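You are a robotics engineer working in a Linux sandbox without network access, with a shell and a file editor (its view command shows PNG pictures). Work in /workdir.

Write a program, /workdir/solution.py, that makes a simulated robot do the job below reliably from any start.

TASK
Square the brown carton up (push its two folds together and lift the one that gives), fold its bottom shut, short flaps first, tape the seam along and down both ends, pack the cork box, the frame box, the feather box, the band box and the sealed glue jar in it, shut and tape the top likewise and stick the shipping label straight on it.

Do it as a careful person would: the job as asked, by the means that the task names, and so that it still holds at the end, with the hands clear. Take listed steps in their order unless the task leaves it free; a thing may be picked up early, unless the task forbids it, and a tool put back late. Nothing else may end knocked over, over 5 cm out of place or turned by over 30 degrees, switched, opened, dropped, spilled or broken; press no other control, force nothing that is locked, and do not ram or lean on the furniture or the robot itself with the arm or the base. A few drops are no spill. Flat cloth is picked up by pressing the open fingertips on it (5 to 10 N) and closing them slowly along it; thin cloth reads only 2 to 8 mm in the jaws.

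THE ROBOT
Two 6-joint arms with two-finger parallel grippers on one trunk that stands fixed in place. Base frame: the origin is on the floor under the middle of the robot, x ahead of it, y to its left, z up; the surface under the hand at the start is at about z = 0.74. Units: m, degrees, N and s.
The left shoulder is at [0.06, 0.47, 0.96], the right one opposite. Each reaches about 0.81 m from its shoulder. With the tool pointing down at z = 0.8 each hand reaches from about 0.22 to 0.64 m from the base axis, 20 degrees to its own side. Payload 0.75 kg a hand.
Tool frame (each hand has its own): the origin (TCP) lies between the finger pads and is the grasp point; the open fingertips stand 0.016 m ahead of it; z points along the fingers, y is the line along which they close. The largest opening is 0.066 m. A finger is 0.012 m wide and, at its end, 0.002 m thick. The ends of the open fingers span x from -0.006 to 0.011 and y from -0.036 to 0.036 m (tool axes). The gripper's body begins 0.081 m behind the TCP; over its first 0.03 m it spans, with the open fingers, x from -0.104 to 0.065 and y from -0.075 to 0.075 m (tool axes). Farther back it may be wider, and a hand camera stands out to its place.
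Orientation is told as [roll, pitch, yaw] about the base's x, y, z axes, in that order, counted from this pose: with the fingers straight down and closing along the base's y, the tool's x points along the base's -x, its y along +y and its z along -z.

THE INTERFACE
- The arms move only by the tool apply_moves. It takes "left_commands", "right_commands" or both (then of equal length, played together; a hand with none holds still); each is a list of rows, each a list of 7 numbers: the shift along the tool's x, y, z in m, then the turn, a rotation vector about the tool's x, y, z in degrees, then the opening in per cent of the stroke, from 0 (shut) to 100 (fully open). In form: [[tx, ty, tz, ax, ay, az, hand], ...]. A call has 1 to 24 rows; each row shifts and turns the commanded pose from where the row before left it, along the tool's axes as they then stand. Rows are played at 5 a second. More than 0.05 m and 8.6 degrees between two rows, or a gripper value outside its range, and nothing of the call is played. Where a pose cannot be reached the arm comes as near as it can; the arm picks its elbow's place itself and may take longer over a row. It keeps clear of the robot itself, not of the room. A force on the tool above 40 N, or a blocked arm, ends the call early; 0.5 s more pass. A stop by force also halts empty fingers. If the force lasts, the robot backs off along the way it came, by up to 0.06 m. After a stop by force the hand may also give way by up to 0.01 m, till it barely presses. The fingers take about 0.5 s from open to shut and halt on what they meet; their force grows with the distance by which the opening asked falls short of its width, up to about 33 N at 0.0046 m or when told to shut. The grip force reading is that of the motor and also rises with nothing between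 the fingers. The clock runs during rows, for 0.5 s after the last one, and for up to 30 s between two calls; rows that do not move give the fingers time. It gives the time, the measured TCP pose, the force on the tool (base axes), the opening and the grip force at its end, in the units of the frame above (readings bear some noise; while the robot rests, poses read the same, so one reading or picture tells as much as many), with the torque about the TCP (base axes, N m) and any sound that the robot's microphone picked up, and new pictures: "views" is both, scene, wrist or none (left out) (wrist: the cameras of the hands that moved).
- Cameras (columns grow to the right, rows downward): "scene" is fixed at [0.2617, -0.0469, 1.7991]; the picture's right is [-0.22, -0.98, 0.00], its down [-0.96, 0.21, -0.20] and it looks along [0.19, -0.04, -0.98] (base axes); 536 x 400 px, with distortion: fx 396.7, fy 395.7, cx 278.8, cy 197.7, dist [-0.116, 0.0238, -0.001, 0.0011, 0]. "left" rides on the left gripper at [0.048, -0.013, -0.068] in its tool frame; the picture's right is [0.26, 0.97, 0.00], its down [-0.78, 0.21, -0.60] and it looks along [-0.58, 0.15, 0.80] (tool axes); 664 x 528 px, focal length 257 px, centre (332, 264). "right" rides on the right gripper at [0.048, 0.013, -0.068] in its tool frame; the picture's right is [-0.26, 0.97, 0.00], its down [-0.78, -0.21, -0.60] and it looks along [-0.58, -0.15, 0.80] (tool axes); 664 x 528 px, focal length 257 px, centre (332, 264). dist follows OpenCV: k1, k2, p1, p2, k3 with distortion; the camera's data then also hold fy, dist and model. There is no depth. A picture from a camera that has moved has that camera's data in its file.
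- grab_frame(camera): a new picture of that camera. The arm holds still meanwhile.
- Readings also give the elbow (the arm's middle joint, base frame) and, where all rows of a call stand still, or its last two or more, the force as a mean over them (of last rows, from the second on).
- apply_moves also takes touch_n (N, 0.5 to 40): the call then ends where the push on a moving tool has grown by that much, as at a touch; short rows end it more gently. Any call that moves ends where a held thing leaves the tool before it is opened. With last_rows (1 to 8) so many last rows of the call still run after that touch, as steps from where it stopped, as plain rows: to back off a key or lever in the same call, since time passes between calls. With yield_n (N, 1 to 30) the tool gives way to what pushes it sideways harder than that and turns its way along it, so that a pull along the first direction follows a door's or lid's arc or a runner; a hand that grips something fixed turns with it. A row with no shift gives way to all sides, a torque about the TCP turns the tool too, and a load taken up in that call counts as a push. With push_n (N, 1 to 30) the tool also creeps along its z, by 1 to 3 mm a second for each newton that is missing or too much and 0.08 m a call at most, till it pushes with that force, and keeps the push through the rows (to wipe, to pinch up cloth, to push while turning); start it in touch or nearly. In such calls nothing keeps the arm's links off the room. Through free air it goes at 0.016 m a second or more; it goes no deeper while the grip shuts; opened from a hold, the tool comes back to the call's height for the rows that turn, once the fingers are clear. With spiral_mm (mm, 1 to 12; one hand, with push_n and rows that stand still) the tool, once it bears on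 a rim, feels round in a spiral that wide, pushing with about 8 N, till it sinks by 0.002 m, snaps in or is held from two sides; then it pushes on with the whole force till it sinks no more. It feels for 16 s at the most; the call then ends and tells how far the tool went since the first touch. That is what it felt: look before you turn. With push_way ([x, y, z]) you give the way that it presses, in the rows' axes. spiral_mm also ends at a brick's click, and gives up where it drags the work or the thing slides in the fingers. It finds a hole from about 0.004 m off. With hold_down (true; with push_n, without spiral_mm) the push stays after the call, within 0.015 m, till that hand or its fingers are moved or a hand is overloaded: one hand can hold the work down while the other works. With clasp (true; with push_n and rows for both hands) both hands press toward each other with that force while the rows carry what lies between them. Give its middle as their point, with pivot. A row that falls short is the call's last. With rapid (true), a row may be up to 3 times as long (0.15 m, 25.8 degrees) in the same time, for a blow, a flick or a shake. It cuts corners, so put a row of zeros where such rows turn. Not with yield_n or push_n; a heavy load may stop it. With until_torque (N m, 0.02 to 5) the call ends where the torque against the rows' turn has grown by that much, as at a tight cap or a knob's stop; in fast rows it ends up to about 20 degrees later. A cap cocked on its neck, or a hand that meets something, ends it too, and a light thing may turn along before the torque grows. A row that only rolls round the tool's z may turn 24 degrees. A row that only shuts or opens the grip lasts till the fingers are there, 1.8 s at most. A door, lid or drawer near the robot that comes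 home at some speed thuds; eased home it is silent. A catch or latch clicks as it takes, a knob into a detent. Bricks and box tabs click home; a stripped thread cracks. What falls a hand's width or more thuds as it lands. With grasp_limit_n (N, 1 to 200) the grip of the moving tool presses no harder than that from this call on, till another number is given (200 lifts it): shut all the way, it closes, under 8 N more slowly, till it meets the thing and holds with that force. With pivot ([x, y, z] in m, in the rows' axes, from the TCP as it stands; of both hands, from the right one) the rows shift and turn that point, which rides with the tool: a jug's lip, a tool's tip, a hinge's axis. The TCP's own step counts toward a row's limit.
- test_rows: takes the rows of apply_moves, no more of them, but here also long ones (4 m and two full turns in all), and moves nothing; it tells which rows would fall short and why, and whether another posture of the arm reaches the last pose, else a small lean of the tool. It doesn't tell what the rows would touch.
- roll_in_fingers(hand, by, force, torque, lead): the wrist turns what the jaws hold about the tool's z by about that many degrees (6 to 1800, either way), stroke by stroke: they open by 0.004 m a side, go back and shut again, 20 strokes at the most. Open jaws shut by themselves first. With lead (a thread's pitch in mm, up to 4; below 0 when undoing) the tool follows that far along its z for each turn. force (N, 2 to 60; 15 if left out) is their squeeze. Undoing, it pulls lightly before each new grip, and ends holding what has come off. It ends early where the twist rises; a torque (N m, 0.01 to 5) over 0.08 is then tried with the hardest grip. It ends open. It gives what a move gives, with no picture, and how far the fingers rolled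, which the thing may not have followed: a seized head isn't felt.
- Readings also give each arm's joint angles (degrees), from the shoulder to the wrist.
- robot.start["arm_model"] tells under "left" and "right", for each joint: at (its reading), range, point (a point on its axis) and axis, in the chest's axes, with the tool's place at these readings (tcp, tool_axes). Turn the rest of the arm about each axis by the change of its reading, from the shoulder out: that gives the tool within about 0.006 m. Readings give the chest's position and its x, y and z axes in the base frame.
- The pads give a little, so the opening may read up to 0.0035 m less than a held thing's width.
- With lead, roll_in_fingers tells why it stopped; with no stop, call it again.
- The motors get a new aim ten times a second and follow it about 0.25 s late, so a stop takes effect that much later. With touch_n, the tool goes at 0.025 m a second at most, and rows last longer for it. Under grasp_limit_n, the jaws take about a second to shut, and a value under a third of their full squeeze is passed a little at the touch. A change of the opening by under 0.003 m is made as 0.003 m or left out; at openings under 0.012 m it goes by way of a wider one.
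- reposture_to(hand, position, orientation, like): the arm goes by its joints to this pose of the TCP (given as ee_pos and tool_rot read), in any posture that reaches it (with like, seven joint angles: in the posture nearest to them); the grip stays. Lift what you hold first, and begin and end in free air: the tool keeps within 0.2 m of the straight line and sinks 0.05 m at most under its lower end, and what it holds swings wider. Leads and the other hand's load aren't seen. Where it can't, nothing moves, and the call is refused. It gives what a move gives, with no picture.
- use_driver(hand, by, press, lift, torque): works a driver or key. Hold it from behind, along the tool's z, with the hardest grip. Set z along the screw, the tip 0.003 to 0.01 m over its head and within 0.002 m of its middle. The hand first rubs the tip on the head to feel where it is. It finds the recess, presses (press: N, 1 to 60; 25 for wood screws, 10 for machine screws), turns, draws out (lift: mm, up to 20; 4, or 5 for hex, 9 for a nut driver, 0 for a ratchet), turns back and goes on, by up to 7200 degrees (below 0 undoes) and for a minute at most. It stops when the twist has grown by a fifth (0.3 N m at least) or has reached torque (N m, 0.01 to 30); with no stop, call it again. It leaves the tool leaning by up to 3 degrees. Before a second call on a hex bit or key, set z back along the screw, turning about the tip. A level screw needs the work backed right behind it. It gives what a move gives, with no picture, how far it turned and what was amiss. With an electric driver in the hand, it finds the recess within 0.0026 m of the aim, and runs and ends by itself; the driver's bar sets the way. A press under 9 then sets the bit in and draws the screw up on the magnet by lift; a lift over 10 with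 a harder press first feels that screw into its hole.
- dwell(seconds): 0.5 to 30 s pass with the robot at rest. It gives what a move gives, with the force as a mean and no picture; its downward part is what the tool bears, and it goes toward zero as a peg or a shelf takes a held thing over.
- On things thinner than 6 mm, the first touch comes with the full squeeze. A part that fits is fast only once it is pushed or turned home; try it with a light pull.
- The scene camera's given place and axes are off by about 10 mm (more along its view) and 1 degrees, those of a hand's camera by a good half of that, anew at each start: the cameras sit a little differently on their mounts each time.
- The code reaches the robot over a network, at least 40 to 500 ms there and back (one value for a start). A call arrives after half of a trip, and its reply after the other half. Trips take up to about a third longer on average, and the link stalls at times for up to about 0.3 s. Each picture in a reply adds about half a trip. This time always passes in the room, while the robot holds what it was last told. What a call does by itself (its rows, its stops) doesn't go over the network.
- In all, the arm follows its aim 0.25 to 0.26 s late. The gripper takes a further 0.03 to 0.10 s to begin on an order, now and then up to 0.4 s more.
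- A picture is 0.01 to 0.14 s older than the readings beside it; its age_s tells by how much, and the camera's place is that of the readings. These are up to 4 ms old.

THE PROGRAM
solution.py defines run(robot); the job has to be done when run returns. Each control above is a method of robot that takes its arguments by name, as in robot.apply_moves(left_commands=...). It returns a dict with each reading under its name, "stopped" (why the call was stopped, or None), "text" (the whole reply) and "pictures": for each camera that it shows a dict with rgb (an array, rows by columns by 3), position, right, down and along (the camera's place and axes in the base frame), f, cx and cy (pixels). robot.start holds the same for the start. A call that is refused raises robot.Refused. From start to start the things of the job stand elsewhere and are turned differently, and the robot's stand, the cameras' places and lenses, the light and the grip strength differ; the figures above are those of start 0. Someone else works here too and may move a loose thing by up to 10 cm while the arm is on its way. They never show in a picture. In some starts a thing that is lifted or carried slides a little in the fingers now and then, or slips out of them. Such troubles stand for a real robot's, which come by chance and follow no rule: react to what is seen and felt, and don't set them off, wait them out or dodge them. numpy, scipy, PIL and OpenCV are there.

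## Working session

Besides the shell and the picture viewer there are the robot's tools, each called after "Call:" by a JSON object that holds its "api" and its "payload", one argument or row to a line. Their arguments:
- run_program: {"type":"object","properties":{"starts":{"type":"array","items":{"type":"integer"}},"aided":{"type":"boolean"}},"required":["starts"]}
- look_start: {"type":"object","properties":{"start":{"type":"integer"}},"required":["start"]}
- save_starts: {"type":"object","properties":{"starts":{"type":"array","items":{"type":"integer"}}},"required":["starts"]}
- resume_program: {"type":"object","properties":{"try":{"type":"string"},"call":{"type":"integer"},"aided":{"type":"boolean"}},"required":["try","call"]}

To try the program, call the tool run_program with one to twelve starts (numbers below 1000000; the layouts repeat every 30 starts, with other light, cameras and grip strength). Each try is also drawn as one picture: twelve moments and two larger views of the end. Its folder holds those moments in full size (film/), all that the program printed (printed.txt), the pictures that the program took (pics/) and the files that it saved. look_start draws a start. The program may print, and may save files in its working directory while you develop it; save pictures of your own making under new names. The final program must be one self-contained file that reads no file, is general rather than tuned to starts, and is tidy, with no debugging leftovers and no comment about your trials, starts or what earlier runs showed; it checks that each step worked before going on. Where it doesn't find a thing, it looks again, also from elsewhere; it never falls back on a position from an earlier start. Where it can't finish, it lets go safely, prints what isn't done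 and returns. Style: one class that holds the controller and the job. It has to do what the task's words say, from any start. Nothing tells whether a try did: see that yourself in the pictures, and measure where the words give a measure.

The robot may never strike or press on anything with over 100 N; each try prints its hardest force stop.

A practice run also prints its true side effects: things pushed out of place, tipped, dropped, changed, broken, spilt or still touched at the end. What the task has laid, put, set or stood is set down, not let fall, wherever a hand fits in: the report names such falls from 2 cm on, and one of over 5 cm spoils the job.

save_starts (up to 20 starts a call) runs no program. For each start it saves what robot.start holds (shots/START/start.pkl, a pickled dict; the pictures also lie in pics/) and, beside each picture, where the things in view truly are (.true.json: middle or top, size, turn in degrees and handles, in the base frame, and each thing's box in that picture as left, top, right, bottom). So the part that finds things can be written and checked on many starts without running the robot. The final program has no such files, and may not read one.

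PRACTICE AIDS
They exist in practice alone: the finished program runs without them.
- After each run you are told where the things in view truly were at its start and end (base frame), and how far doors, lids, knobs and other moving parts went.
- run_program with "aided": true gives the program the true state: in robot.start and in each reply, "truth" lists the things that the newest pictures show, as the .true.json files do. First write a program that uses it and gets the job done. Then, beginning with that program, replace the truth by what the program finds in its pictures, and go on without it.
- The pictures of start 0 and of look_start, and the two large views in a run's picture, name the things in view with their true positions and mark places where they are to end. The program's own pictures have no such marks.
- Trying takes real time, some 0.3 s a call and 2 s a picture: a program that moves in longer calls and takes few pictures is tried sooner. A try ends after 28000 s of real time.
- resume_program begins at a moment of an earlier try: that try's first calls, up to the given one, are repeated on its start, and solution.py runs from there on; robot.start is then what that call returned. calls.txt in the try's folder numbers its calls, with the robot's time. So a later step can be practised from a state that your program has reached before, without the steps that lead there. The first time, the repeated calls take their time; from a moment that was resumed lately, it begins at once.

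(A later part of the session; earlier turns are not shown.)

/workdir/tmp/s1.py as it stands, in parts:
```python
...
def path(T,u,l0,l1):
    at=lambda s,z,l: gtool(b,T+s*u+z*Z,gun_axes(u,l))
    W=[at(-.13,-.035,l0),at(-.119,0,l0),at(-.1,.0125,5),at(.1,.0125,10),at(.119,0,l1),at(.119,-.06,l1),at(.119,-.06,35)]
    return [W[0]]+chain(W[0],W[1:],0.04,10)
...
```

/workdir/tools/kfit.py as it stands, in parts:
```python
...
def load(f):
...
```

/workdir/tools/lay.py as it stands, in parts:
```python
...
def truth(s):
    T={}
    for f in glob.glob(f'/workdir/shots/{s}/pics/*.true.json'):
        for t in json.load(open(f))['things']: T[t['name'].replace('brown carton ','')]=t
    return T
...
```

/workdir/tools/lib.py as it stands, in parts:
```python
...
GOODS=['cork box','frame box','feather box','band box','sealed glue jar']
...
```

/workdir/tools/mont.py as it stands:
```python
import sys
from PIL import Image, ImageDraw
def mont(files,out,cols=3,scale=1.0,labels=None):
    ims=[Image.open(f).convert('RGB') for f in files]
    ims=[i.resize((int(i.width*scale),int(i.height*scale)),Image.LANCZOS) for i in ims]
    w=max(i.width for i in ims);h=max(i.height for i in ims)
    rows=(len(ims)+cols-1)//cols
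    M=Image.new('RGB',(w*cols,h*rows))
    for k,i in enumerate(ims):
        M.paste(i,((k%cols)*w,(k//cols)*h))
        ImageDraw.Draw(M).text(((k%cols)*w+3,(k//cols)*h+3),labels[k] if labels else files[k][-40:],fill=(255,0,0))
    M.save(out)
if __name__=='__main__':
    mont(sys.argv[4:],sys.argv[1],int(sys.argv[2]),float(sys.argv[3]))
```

View /workdir/tmp/a.png

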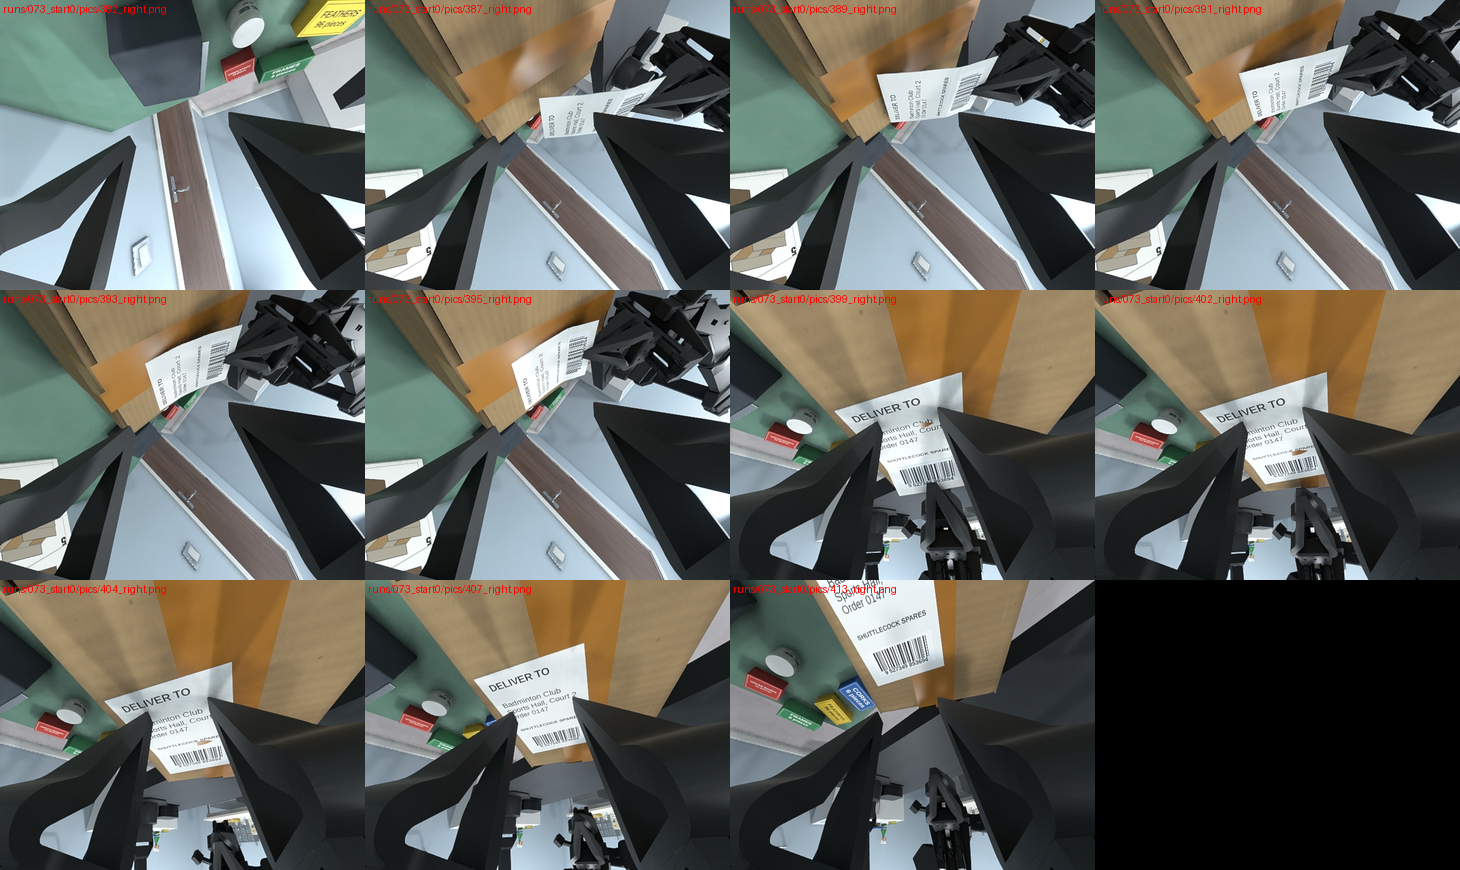

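```bash
cd /workdir
python3 tools/mont.py tmp/a.png 5 0.6 $(for i in $(seq 0 29); do ls shots/$i/pics/*scene.png; done); cat tools/ba.py tools/kfit.py tools/lay.py; ls exp; cat exp/e3.py | head -40
```

```text
import sys; sys.path.insert(0,'/workdir/tools')
from lib import *
import cv2, scipy.sparse as sp, scipy.sparse.linalg as spl
def campose(p):
    R=np.column_stack([p['right'],p['down'],p['along']]); U,_,Vt=np.linalg.svd(R); return np.array(p['position'],float),U@Vt
def norm_pts(p,uv):
    K=np.array([[p['f'],0,p['cx']],[0,p.get('fy',p['f']),p['cy']],[0,0,1]])
    return cv2.undistortPoints(np.asarray(uv,float).reshape(-1,1,2),K,np.asarray(p.get('dist',np.zeros(5)),float)).reshape(-1,2)
def feats(p,mask=None):
    g=cv2.cvtColor(p['rgb'],cv2.COLOR_RGB2GRAY)
    k,d=cv2.SIFT_create(1500,contrastThreshold=0.02,enable_precise_upscale=True).detectAndCompute(g,mask)
    d=np.sqrt(d/d.sum(1,keepdims=True))
    return norm_pts(p,np.array([a.pt for a in k])+0.5),d
def tracks(F):
    par={}
    def find(a):
        while par.setdefault(a,a)!=a: a=par[a]
        return a
    for i in range(len(F)):
        for j in range(i):
            S=F[i][1]@F[j][1].T; o=S.argmax(1); top=np.partition(S,-2,1)[:,-2:]
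            ok=(np.sqrt(np.maximum(2-2*top[:,1],0))<0.75*np.sqrt(np.maximum(2-2*top[:,0],0)))&(S.argmax(0)[o]==np.arange(len(o)))
            a=np.nonzero(ok)[0]; b=o[ok]
            if len(a)<15: continue
            E,m=cv2.findEssentialMat(F[i][0][a],F[j][0][b],np.eye(3),cv2.RANSAC,0.999,1.0/257)
            if m is None or m.sum()<15: continue
            for x,y in zip(a[m[:,0]>0],b[m[:,0]>0]): par[find((i,x))]=find((j,y))
    G={}
    for a in list(par): G.setdefault(find(a),[]).append(a)
    return [g for g in G.values() if len(g)>=3 and len({a for a,_ in g})==len(g)]
def skew(v):
    z=np.zeros(len(v)); return np.stack([z,-v[:,2],v[:,1],v[:,2],z,-v[:,0],-v[:,1],v[:,0],z],1).reshape(-1,3,3)
def solve(pics):
    masks={}
    for h in (L,R_):
        A=np.array([cv2.cvtColor(p['rgb'],cv2.COLOR_RGB2GRAY) for k,p in pics if k==h])
        if len(A): masks[h]=cv2.erode((np.percentile(A,70,axis=0)>75).astype(np.uint8),np.ones((15,15)))
    F=[feats(p,masks.get(k)) for k,p in pics]; T=tracks(F)
    C0=np.array([campose(p)[0] for k,p in pics]); Q0=np.array([campose(p)[1] for k,p in pics]); C=C0.copy();Q=Q0.copy()
    ci=np.array([a for g in T for a,_ in g]); pi=np.array([i for i,g in enumerate(T) for _ in g]); uv=np.array([F[a][0][b] for g in T for a,b in g])
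    ray=np.c_[uv,np.ones(len(uv))]; ray/=np.linalg.norm(ray,axis=1,keepdims=True)
    def tri():
        d=np.einsum('nij,nj->ni',Q[ci],ray); M=np.eye(3)-d[:,:,None]*d[:,None]*0.9999
        A=np.zeros((len(T),3,3));bb=np.zeros((len(T),3)); np.add.at(A,pi,M); np.add.at(bb,pi,np.einsum('nij,nj->ni',M,C[ci]+0.5*d))
        return np.linalg.solve(A,bb[...,None])[...,0]
    P=tri(); n=len(C)
    for it,c in enumerate([20]*4+[8]*4+[3]*5+[1.5]*5+[0.7]*8):
        if it in(4,8,13): P=tri()
        v=np.einsum('nji,nj->ni',Q[ci],P[pi]-C[ci]); D=np.linalg.norm(v,axis=1); u=v/D[:,None]
        r=(u-ray)*257; e=np.linalg.norm(r,axis=1); w=1/np.sqrt(1+(e/c)**2)**1.5/0.3
        J=(np.eye(3)-u[:,:,None]*u[:,None])/D[:,None,None]*257*w[:,None,None]
        JP=J@Q[ci].transpose(0,2,1); Jf=np.concatenate([-JP,J@skew(v),JP],2)
        cols=np.c_[ci[:,None]*6+np.arange(6),6*n+pi[:,None]*3+np.arange(3)]
        A=sp.csr_matrix((Jf.ravel(),(np.repeat(np.arange(3*len(ci)),9),np.repeat(cols,3,0).ravel())),shape=(3*len(ci),6*n+3*len(T)))
        pw=np.r_[np.tile([1/.015**2]*3+[1/.08**2]*3,n),np.full(3*len(T),100.)]
        pr=np.r_[np.c_[C-C0,Rot.from_matrix(Q0.transpose(0,2,1)@Q).as_rotvec()].ravel(),np.zeros(3*len(T))]
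        x=spl.spsolve((A.T@A+sp.diags(pw)).tocsc(),-(A.T@(r*w[:,None]).ravel())-pw*pr)
        xc=x[:6*n].reshape(n,6); C+=xc[:,:3]; Q=Q@Rot.from_rotvec(xc[:,3:]).as_matrix(); P+=x[6*n:].reshape(-1,3)
    cnt=np.bincount(ci[e<1],minlength=n)
    print('tracks',len(T),'med',np.median(e),'inl',(e<1).mean(),cnt)
    return C,Q,P,cnt,(ci[e<1],pi[e<1],uv[e<1])
if __name__=='__main__':
    for f in sys.argv[1:]:
        data=pickle.load(open(f+'/data.pkl','rb'))
        pics=[(d[0],d[1]['pictures'][d[0]]) for d in data]
        out=solve(pics)
        meta=[(d[0],{k:v for k,v in d[1].items() if k not in('pictures',)},campose(p[1]),d[2] if len(d)>2 else None) for d,p in zip(data,pics)]
        pickle.dump((out,meta),open(f+'/ba.pkl','wb'))
import sys; sys.path.insert(0,'/workdir/tools')
from lib import *
from scipy.optimize import least_squares
def rx(a): return Rot.from_rotvec(np.radians(a)[:,None]*X).as_matrix()
def ry(a): return Rot.from_rotvec(np.radians(a)[:,None]*Y).as_matrix()
def rz(a): return Rot.from_rotvec(np.radians(a)[:,None]*Z).as_matrix()
def fkv(h,q):
    s=-1 if h==L else 1
    A=rz(s*q[:,0]); S=shoulder(h); e=S+A@ry(q[:,1]+OFF)@Z*UP
    B=A@ry(q[:,1]+q[:,2]-90); w=e+B@X*FO
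    B4=B@rx(s*q[:,3]); R=B4@ry(q[:,4])@rx(s*q[:,5])@RT
    p=w+R[:,:,2]*TO
    ax=np.stack([np.tile(s*Z,(len(q),1)),A@Y,A@Y,s*B@X,B4@Y,s*R[:,:,2]],1)
    pt=np.stack([S+0*e,S+0*e,e,w,w,w],1)
    ms=[(0.8,S+(e-S)*0.7,2),(0.3,e+(w-e)*0.33,3),(0.4,e+(w-e)*0.85,4),(0.1,w+R[:,:,2]*.04,5),(0.85,p+R@V(-0.022,0,-0.095),6)]
    tau=np.zeros((len(q),6))
    for m,c,k in ms: tau[:,:k]+=np.einsum('nij,nij->ni',np.cross(c[:,None]-pt,-9.81*m*Z),ax)[:,:k]
    return p,R,tau
def load(f):
    (C,Q,P,cnt,obs),meta=pickle.load(open(f+'/ba.pkl','rb')); D={}
    for h in (L,R_):
        I=[i for i,m in enumerate(meta) if m[0]==h and cnt[i]>40]
        q=np.array([ik(h,V(*meta[i][1][h+'_ee_pos']),rpy(meta[i][1][h+'_tool_rot']),np.delete(meta[i][1][h+'_joint angles'],2)) for i in I])
        qc=np.array([ik(h,*meta[i][3],q[k]) for k,i in enumerate(I)])
        p,R,tau=fkv(h,q)
        mp=np.mean([R[k].T@(meta[i][2][0]-p[k]) for k,i in enumerate(I)],0); mR=Rot.from_matrix([R[k].T@meta[i][2][1] for k,i in enumerate(I)]).mean().as_matrix()
        D[h]=dict(q=q,qc=qc,tau=tau,mp=mp,mR=mR,C=C[I],Q=Q[I])
    return D,(C,Q,P,meta)
def rv(v): return Rot.from_rotvec(np.radians(v)).as_matrix()
def model(h,d,x,mode):
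    dq=x[:6]+x[12:18]*d['tau']*(mode>0)+x[18:24]*np.tanh(d['tau']/V(1,.3,.3,.05,.05,.02))*(mode>1)
    p,R,_=fkv(h,d['q']+dq)
    return p+R@(d['mp']+x[6:9]/1e3),R@rv(x[9:12])@d['mR']
def fit(D,mode):
    def res(x,split=False):
        out=[]
        for k,h in enumerate(D):
            d=D[h]; c,q=model(h,d,x[7+24*k:31+24*k],mode); W=rv(x[3:6]); o=V(.45,0,.9)
            Cw=(d['C']-o)@W.T*(1+x[6]/100)+o+x[:3]/1e3
            out.append(np.c_[(Cw-c)*1e3,rvec(W@d['Q']@q.transpose(0,2,1))*6])
        out=np.vstack(out)
        return out if split else np.r_[out.ravel(),x*0.05]
    x=least_squares(res,np.zeros(55),loss='soft_l1').x
    return x,res(x,True)
if __name__=='__main__':
  np.set_printoptions(precision=2)
  for f in sys.argv[1:]:
    D,_=load(f)
    for mode in (0,1,2):
        x,r=fit(D,mode); print(f,mode,'mad',np.median(np.abs(r),0)*1.5/V(1,1,1,6,6,6),'W',x[:7])
        if mode: 
          for k,h in enumerate(D): y=x[7+24*k:31+24*k]; print('   ',h,'off',y[:6],'mount',y[6:12],'flex',y[12:18],'bl',y[18:] if mode>1 else '')
    print(D[L]['mp']*1e3,D[R_]['mp']*1e3)
import json,glob,pickle,sys,numpy as np,cv2
sys.path.insert(0,'/workdir/tools')
from lib import *
def truth(s):
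    T={}
    for f in glob.glob(f'/workdir/shots/{s}/pics/*.true.json'):
        for t in json.load(open(f))['things']: T[t['name'].replace('brown carton ','')]=t
    return T
def project(c,P):
    R=np.array([c['right'],c['down'],c['along']]); q=(P-np.array(c['position']))@R.T
    x=q[...,0]/q[...,2]; y=q[...,1]/q[...,2]; d=c.get('dist',[0]*5); r=x*x+y*y; k=1+d[0]*r+d[1]*r*r+d[4]*r**3
    return np.stack([c['f']*(x*k+2*d[2]*x*y+d[3]*(r+2*x*x))+c['cx'],c.get('fy',c['f'])*(y*k+d[2]*(r+2*y*y)+2*d[3]*x*y)+c['cy']],-1)
if __name__=='__main__':
    ims=[]
    for s in range(30):
        st=pickle.load(open(f'/workdir/shots/{s}/start.pkl','rb')); c=st['pictures']['scene']; S=0.004
        xs=np.arange(0.85,0.05,-S); ys=np.arange(0.55,-0.73,-S)
        P=np.stack([*np.meshgrid(xs,ys,indexing='ij'),np.full((len(xs),len(ys)),0.745)],-1); uv=project(c,P).astype('f4')
        im=cv2.remap(np.array(c['rgb'],'u1'),uv[...,0],uv[...,1],cv2.INTER_LINEAR)
        px=lambda p:(int((0.55-p[1])/S),int((0.85-p[0])/S))
        for h in (L,R_): cv2.circle(im,px(shoulder(h)),int(0.6/S),(255,255,0))
        cv2.drawMarker(im,px((0.4,0)),(255,0,0),markerSize=8); cv2.putText(im,str(s),(3,14),0,0.5,(255,0,0),2); ims.append(im)
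    cv2.imwrite('/workdir/tmp/a.png',np.vstack([np.hstack(ims[i:i+5]) for i in range(0,30,5)])[...,::-1])
e1.py
e10.py
e11.py
e12.py
e13.py
e14.py
e15.py
e16.py
e17.py
e18.py
e19.py
e2.py
e20.py
e21.py
e22.py
e23.py
e24.py
e25.py
e26.py
e27.py
e28.py
e29.py
e3.py
e30.py
e31.py
e32.py
e33.py
e34.py
e35.py
e36.py
e37.py
e38.py
e39.py
e4.py
e40.py
e41.py
e42.py
e43.py
e44.py
e45.py
e46.py
e47.py
e48.py
e49.py
e5.py
e50.py
e6.py
e7.py
e8.py
e9.py
def run(robot):
    b=B(robot); b.verbose=False; data=[]
    def keep(h): data.append((h,b.last,b.cmd[h]))
    b.jgo(R_,[0.4,-0.25,1.15],rpy(0,-80,20)); b.jgo(L,[0.4,0.25,1.15],rpy(0,-80,-20))
    for g in (100,70,40,0):
        b.play({h:[(*b.cmd[h],g)]*4 for h in (L,R_)},views='wrist'); keep(L); keep(R_)
    b.play({h:[(*b.cmd[h],100)]*2 for h in (L,R_)})
    # left looks at right hand
    b.jgo(R_,[0.45,-0.08,0.95],rpy(0,0,0))
    b.jgo(L,*view_pose(L,[0.45,0.17,1.03],[0.45,-0.08,1.03],b.q(L),zmin=0.86))
    for yaw,g in ((0,100),(45,100),(90,100),(90,0),(135,0),(180,0),(-45,0),(-90,0),(-90,100)):
        b.jgo(R_,[0.45,-0.08,0.95],rpy(0,0,yaw),g=g); b.play({L:[b.cmd[L]]*2},views='wrist'); keep(L)
    b.jgo(L,[0.3,0.55,1.05],rpy(0,0,0))
    tg=[0.615,-0.525,0.77]
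    b.jgo(R_,[0.45,-0.5,1.0],rpy(0,0,0))
    for c in ([0.6,-0.525,0.90],[0.53,-0.5,0.95],[0.44,-0.53,0.95],[0.6,-0.6,0.87],[0.56,-0.61,0.86],[0.61,-0.45,0.87],[0.66,-0.56,0.88]):
        t=view_pose(R_,c,tg if c[2]<0.93 else [c[0],c[1],0.77],b.q(R_),zmin=0.825)
        if not t: print('no',c); continue
        b.jgo(R_,t[0]+0.1*Z,t[1]); b.go(R_,*t); b.go(R_,views='wrist'); keep(R_); b.by(R_,0.1*Z)
    pickle.dump(data,open('data.pkl','wb'))
```

View /workdir/tmp/a.png

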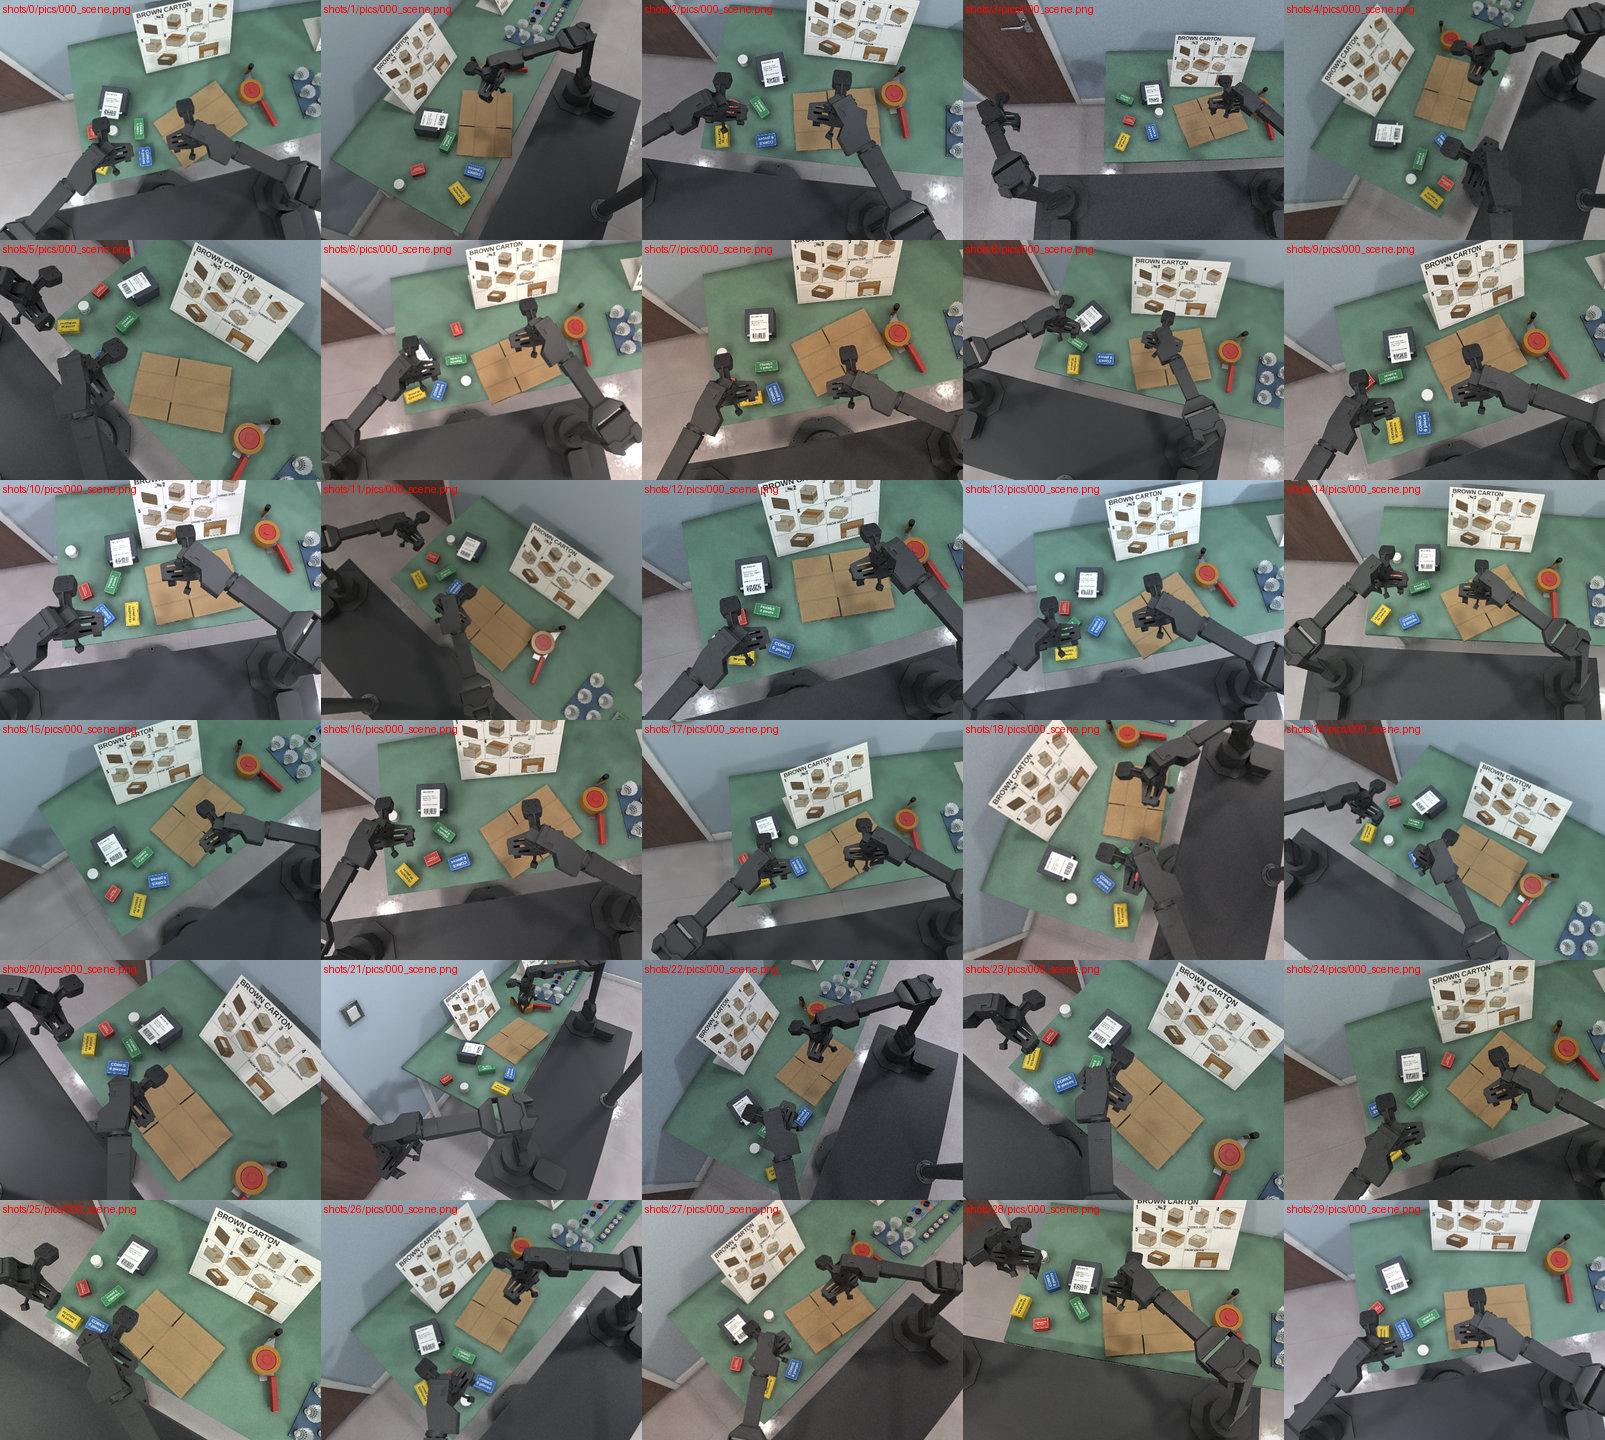

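```bash
cd /workdir; time python3 tools/kfit.py runs/006_start0 runs/006_start7 runs/006_start10 | grep -v " 2 mad" | grep -v "bl \[" ; cat exp/e2.py | head -30; python3 - <<'EOF'
import sys; sys.path.insert(0,'tools')
from lay import *
for s in range(30):
    st=pickle.load(open(f'shots/{s}/start.pkl','rb')); T=truth(s); c=T.get('brown carton')
    f=lambda v:','.join('%.0f'%(x*100) for x in v)
    print(s,'L',f(st['left_ee_pos']),'R',f(st['right_ee_pos']),'C',f(c['centre'][:2]),int(c['yaw']),c['centre'][2],*[k[:2]+' '+f(T[k]['centre'][:2])+'/%d'%T[k]['yaw'] for k in GOODS+['label feeder'] if k in T])
EOF
```

```text
runs/006_start0 0 mad [0.37 0.41 0.52 0.09 0.09 0.06] W [ 5.14 -1.97 -0.32 -0.49 -0.65 -0.12  0.63]
runs/006_start0 1 mad [0.4  0.38 0.42 0.06 0.06 0.04] W [ 5.24 -2.44 -0.18 -0.51 -0.68 -0.14  0.65]
    left off [ 0.03 -0.12  0.36  0.8  -1.84 -3.85] mount [ 1.74  7.63  3.13  0.1  -0.2  -2.55] flex [ 0.   -0.   -0.06 -0.37 -0.16 -0.35] bl 
    right off [-0.79 -0.02 -0.71  1.28  0.96 -1.07] mount [ 1.77  1.05  1.47 -0.52  0.56 -1.58] flex [-0.    0.   -0.01  0.15  0.02  0.12] bl 
[ 47.85 -12.38 -68.64] [ 47.73  11.96 -67.6 ]
runs/006_start7 0 mad [0.44 0.36 0.43 0.08 0.09 0.07] W [-4.98 -0.13  0.64  0.07  0.53 -0.34 -0.1 ]
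runs/006_start7 1 mad [0.44 0.31 0.63 0.07 0.06 0.06] W [-5.38 -0.49  0.27  0.05  0.59 -0.37 -0.13]
    left off [ 0.16 -0.16  0.02 -0.17  1.08  1.14] mount [-1.22 -1.56  0.08  0.05  0.06  0.44] flex [ 0.   -0.    0.01 -0.1  -0.02 -0.08] bl 
    right off [ 0.13 -0.53  0.48 -0.7   1.33  1.65] mount [ 4.99  2.17  2.54 -0.11  0.17  0.85] flex [ 0.    0.01 -0.09  0.33  0.23  0.52] bl 
[ 47.92 -12.44 -68.64] [ 47.75  12.01 -67.66]
runs/006_start10 0 mad [0.59 0.33 0.6  0.1  0.09 0.05] W [ 1.56  1.43 -5.42  0.3  -0.27 -0.13 -0.64]
runs/006_start10 1 mad [0.56 0.36 0.5  0.07 0.08 0.08] W [ 1.36  2.   -5.83  0.32 -0.22 -0.1  -0.65]
    left off [ 0.78  0.27 -0.1  -2.01 -1.52 -1.77] mount [ 3.88  1.03  1.23 -0.33  0.24  0.08] flex [0.   0.01 0.04 0.56 0.19 0.3 ] bl 
    right off [ 0.34  0.58 -0.07 -1.44 -0.54  1.57] mount [-3.51  0.83  7.03  0.17 -0.01  0.14] flex [-0.   -0.01  0.   -0.09 -0.02 -0.18] bl 
[ 47.86 -12.4  -68.7 ] [ 47.76  12.04 -67.63]
def run(robot):
    b=B(robot); b.verbose=False
    rng=np.random.default_rng(1)
    data=[]
    park={R_:[0.3,-0.65,1.05],L:[0.3,0.65,1.05]}
    for h in park: b.jgo(h,park[h],rpy(0,0,0))
    r=b.pic('scene'); data.append(('scene',r)); print({k:type(v) for k,v in r.items()}, r['pictures']['scene'].keys(), r['truth'][:2])
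    for h in park:
        s=1 if h==L else -1
        k=0
        while k<26:
            p=V(rng.uniform(.28,.55),s*rng.uniform(-.12,.45),rng.uniform(.92,1.1))
            tg=V(rng.uniform(.45,.7),rng.uniform(-.15,.15),0.76)
            z=unit(tg-p); R=frame(z,Y)@rot(Z,rng.uniform(-110,110))@rot(Y,25)
            try: P=b.jpath(h,p,R)
            except RuntimeError: continue
            q=b.q(h); ok=True
            for t in P:
                q=ik(h,*t,q)
                if q is None or margin(q)<8 or abs(q[4])<15 or t[0][2]<0.9 or t[0][0]>0.58 or (t[0]-0.1*t[1][:,2])[2]<0.95: ok=False;break
            if not ok: continue
            b.play({h:P+P[-1:]*2},views='wrist'); data.append((h,b.last,b.cmd[h])); k+=1
        b.jgo(h,park[h],rpy(0,0,0))
    pickle.dump(data,open('data.pkl','wb'))
0 L 33,12,101 R 33,-14,102 C 39,-17 -68 0.742 co 32,3/174 fr 45,3/171 fe 34,22/150 ba 48,24/179 se 47,15/-27 la 59,12/-110
1 L 34,71,105 R 37,-19,100 C 37,-12 -66 0.742 co 32,6/11 fr 50,-1/-84 fe 34,17/-24 ba 55,16/45 se 58,26/69
2 L 35,6,100 R 36,-26,108 C 43,-22 -80 0.742 co 32,-2/105 fr 45,2/-137 fe 31,17/13 ba 44,15/162 se 65,13/17 la 62,-0/-72
real	0m12.875s
user	0m23.046s
sys	0m0.179s
Traceback (most recent call last):
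  File "<stdin>", line 6, in <module>
TypeError: 'NoneType' object is not subscriptable
```

```bash
cd /workdir; python3 tools/lay.py; python3 - <<'EOF'
import sys; sys.path.insert(0,'tools')
from lay import *
for s in range(30):
    st=pickle.load(open(f'shots/{s}/start.pkl','rb')); T=truth(s); c=T.get('brown carton')
    f=lambda v:','.join('%.0f'%(x*100) for x in v)
    print(s,*(['C',f(c['centre'][:2]),int(c['yaw'])] if c else []),*[k[:2]+' '+f(T[k]['centre'][:2]) for k in GOODS+['label feeder'] if k in T], int(T['label feeder']['yaw']) if 'label feeder' in T else '')
EOF
```

```text
0 C 39,-17 -68 co 32,3 fr 45,3 fe 34,22 ba 48,24 se 47,15 la 59,12 -110
1 C 37,-12 -66 co 32,6 fr 50,-1 fe 34,17 ba 55,16 se 58,26 
2 C 43,-22 -80 co 32,-2 fr 45,2 fe 31,17 ba 44,15 se 65,13 la 62,-0 -72
3 co 40,6 fr 59,20 fe 35,21 ba 47,18 se 51,2 
4 co 43,1 fr 49,12 fe 37,25 ba 34,17 se 49,22 
5 C 44,-16 -56 co 38,8 fr 53,12 fe 35,28 ba 55,32 se 45,30 
6 C 37,-26 -77 co 33,4 fr 45,-6 fe 33,15 ba 60,-9 se 35,-9 la 50,10 -67
7 C 49,-7 -74 co 39,16 fr 50,17 fe 39,26 ba 46,34 se 59,35 
8 C 42,-24 -67 co 37,-2 fr 41,13 fe 31,12 ba 62,25 se 46,25 la 55,9 -124
9 C 52,-14 -83 co 33,7 fr 54,14 fe 34,18 ba 55,24 se 43,2 la 66,6 -98
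10 C 42,-17 -86 co 36,13 fr 48,7 fe 34,1 ba 46,19 se 64,24 
11 co 43,12 fr 46,21 fe 35,29 ba 48,32 se 61,32 la 65,21 -74
12 C 52,-24 -96 co 33,-3 fr 48,-1 fe 34,12 ba 48,9 se 42,19 
13 C 39,-17 -68 co 41,5 fr 42,17 fe 32,20 ba 52,18 se 66,19 la 61,6 -101
14 C 40,-7 -61 co 32,21 fr 48,17 fe 34,34 ba 53,29 se 63,30 
15 co 40,1 fr 52,1 fe 37,13 ba 46,19 se 58,21 
16 C 40,-15 -65 co 34,10 fr 47,14 fe 32,31 ba 37,20 se 58,35 la 62,17 -97
17 C 46,-12 -70 co 43,7 fr 50,20 fe 39,25 ba 50,30 se 56,7 
18 C 40,-10 -82 co 43,21 fr 40,9 fe 33,32 ba 30,16 se 54,31 
19 co 36,8 fr 49,19 fe 34,35 ba 54,35 se 36,24 la 62,18 -106
20 C 43,-10 -90 co 39,11 fr 48,14 fe 36,26 ba 44,27 se 56,24 
21 co 30,4 fr 43,8 fe 30,16 ba 59,26 se 47,25 la 58,3 -73
22 C 41,-22 -104 co 35,-3 fr 47,9 fe 35,23 ba 37,10 se 48,19 
23 C 46,-20 -96 co 35,2 fr 46,-3 fe 34,20 ba 45,20 se 57,23 
24 C 45,-20 -61 co 52,24 fr 50,8 fe 32,24 ba 62,-9 se 39,13 
25 C 43,-10 -102 co 32,9 fr 45,10 fe 29,21 ba 42,23 se 55,24 
26 C 48,-16 -80 co 30,6 fr 44,3 fe 46,26 ba 42,14 se 31,16 
27 C 41,-23 -99 co 32,1 fr 44,-2 fe 35,14 ba 52,17 se 58,-8 
28 C 36,-12 -76 co 48,23 fr 38,9 fe 35,32 ba 29,22 se 58,30 
29 C 41,-16 -95 co 40,12 fr 43,1 fe 39,21 ba 51,23 se 31,6 
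```

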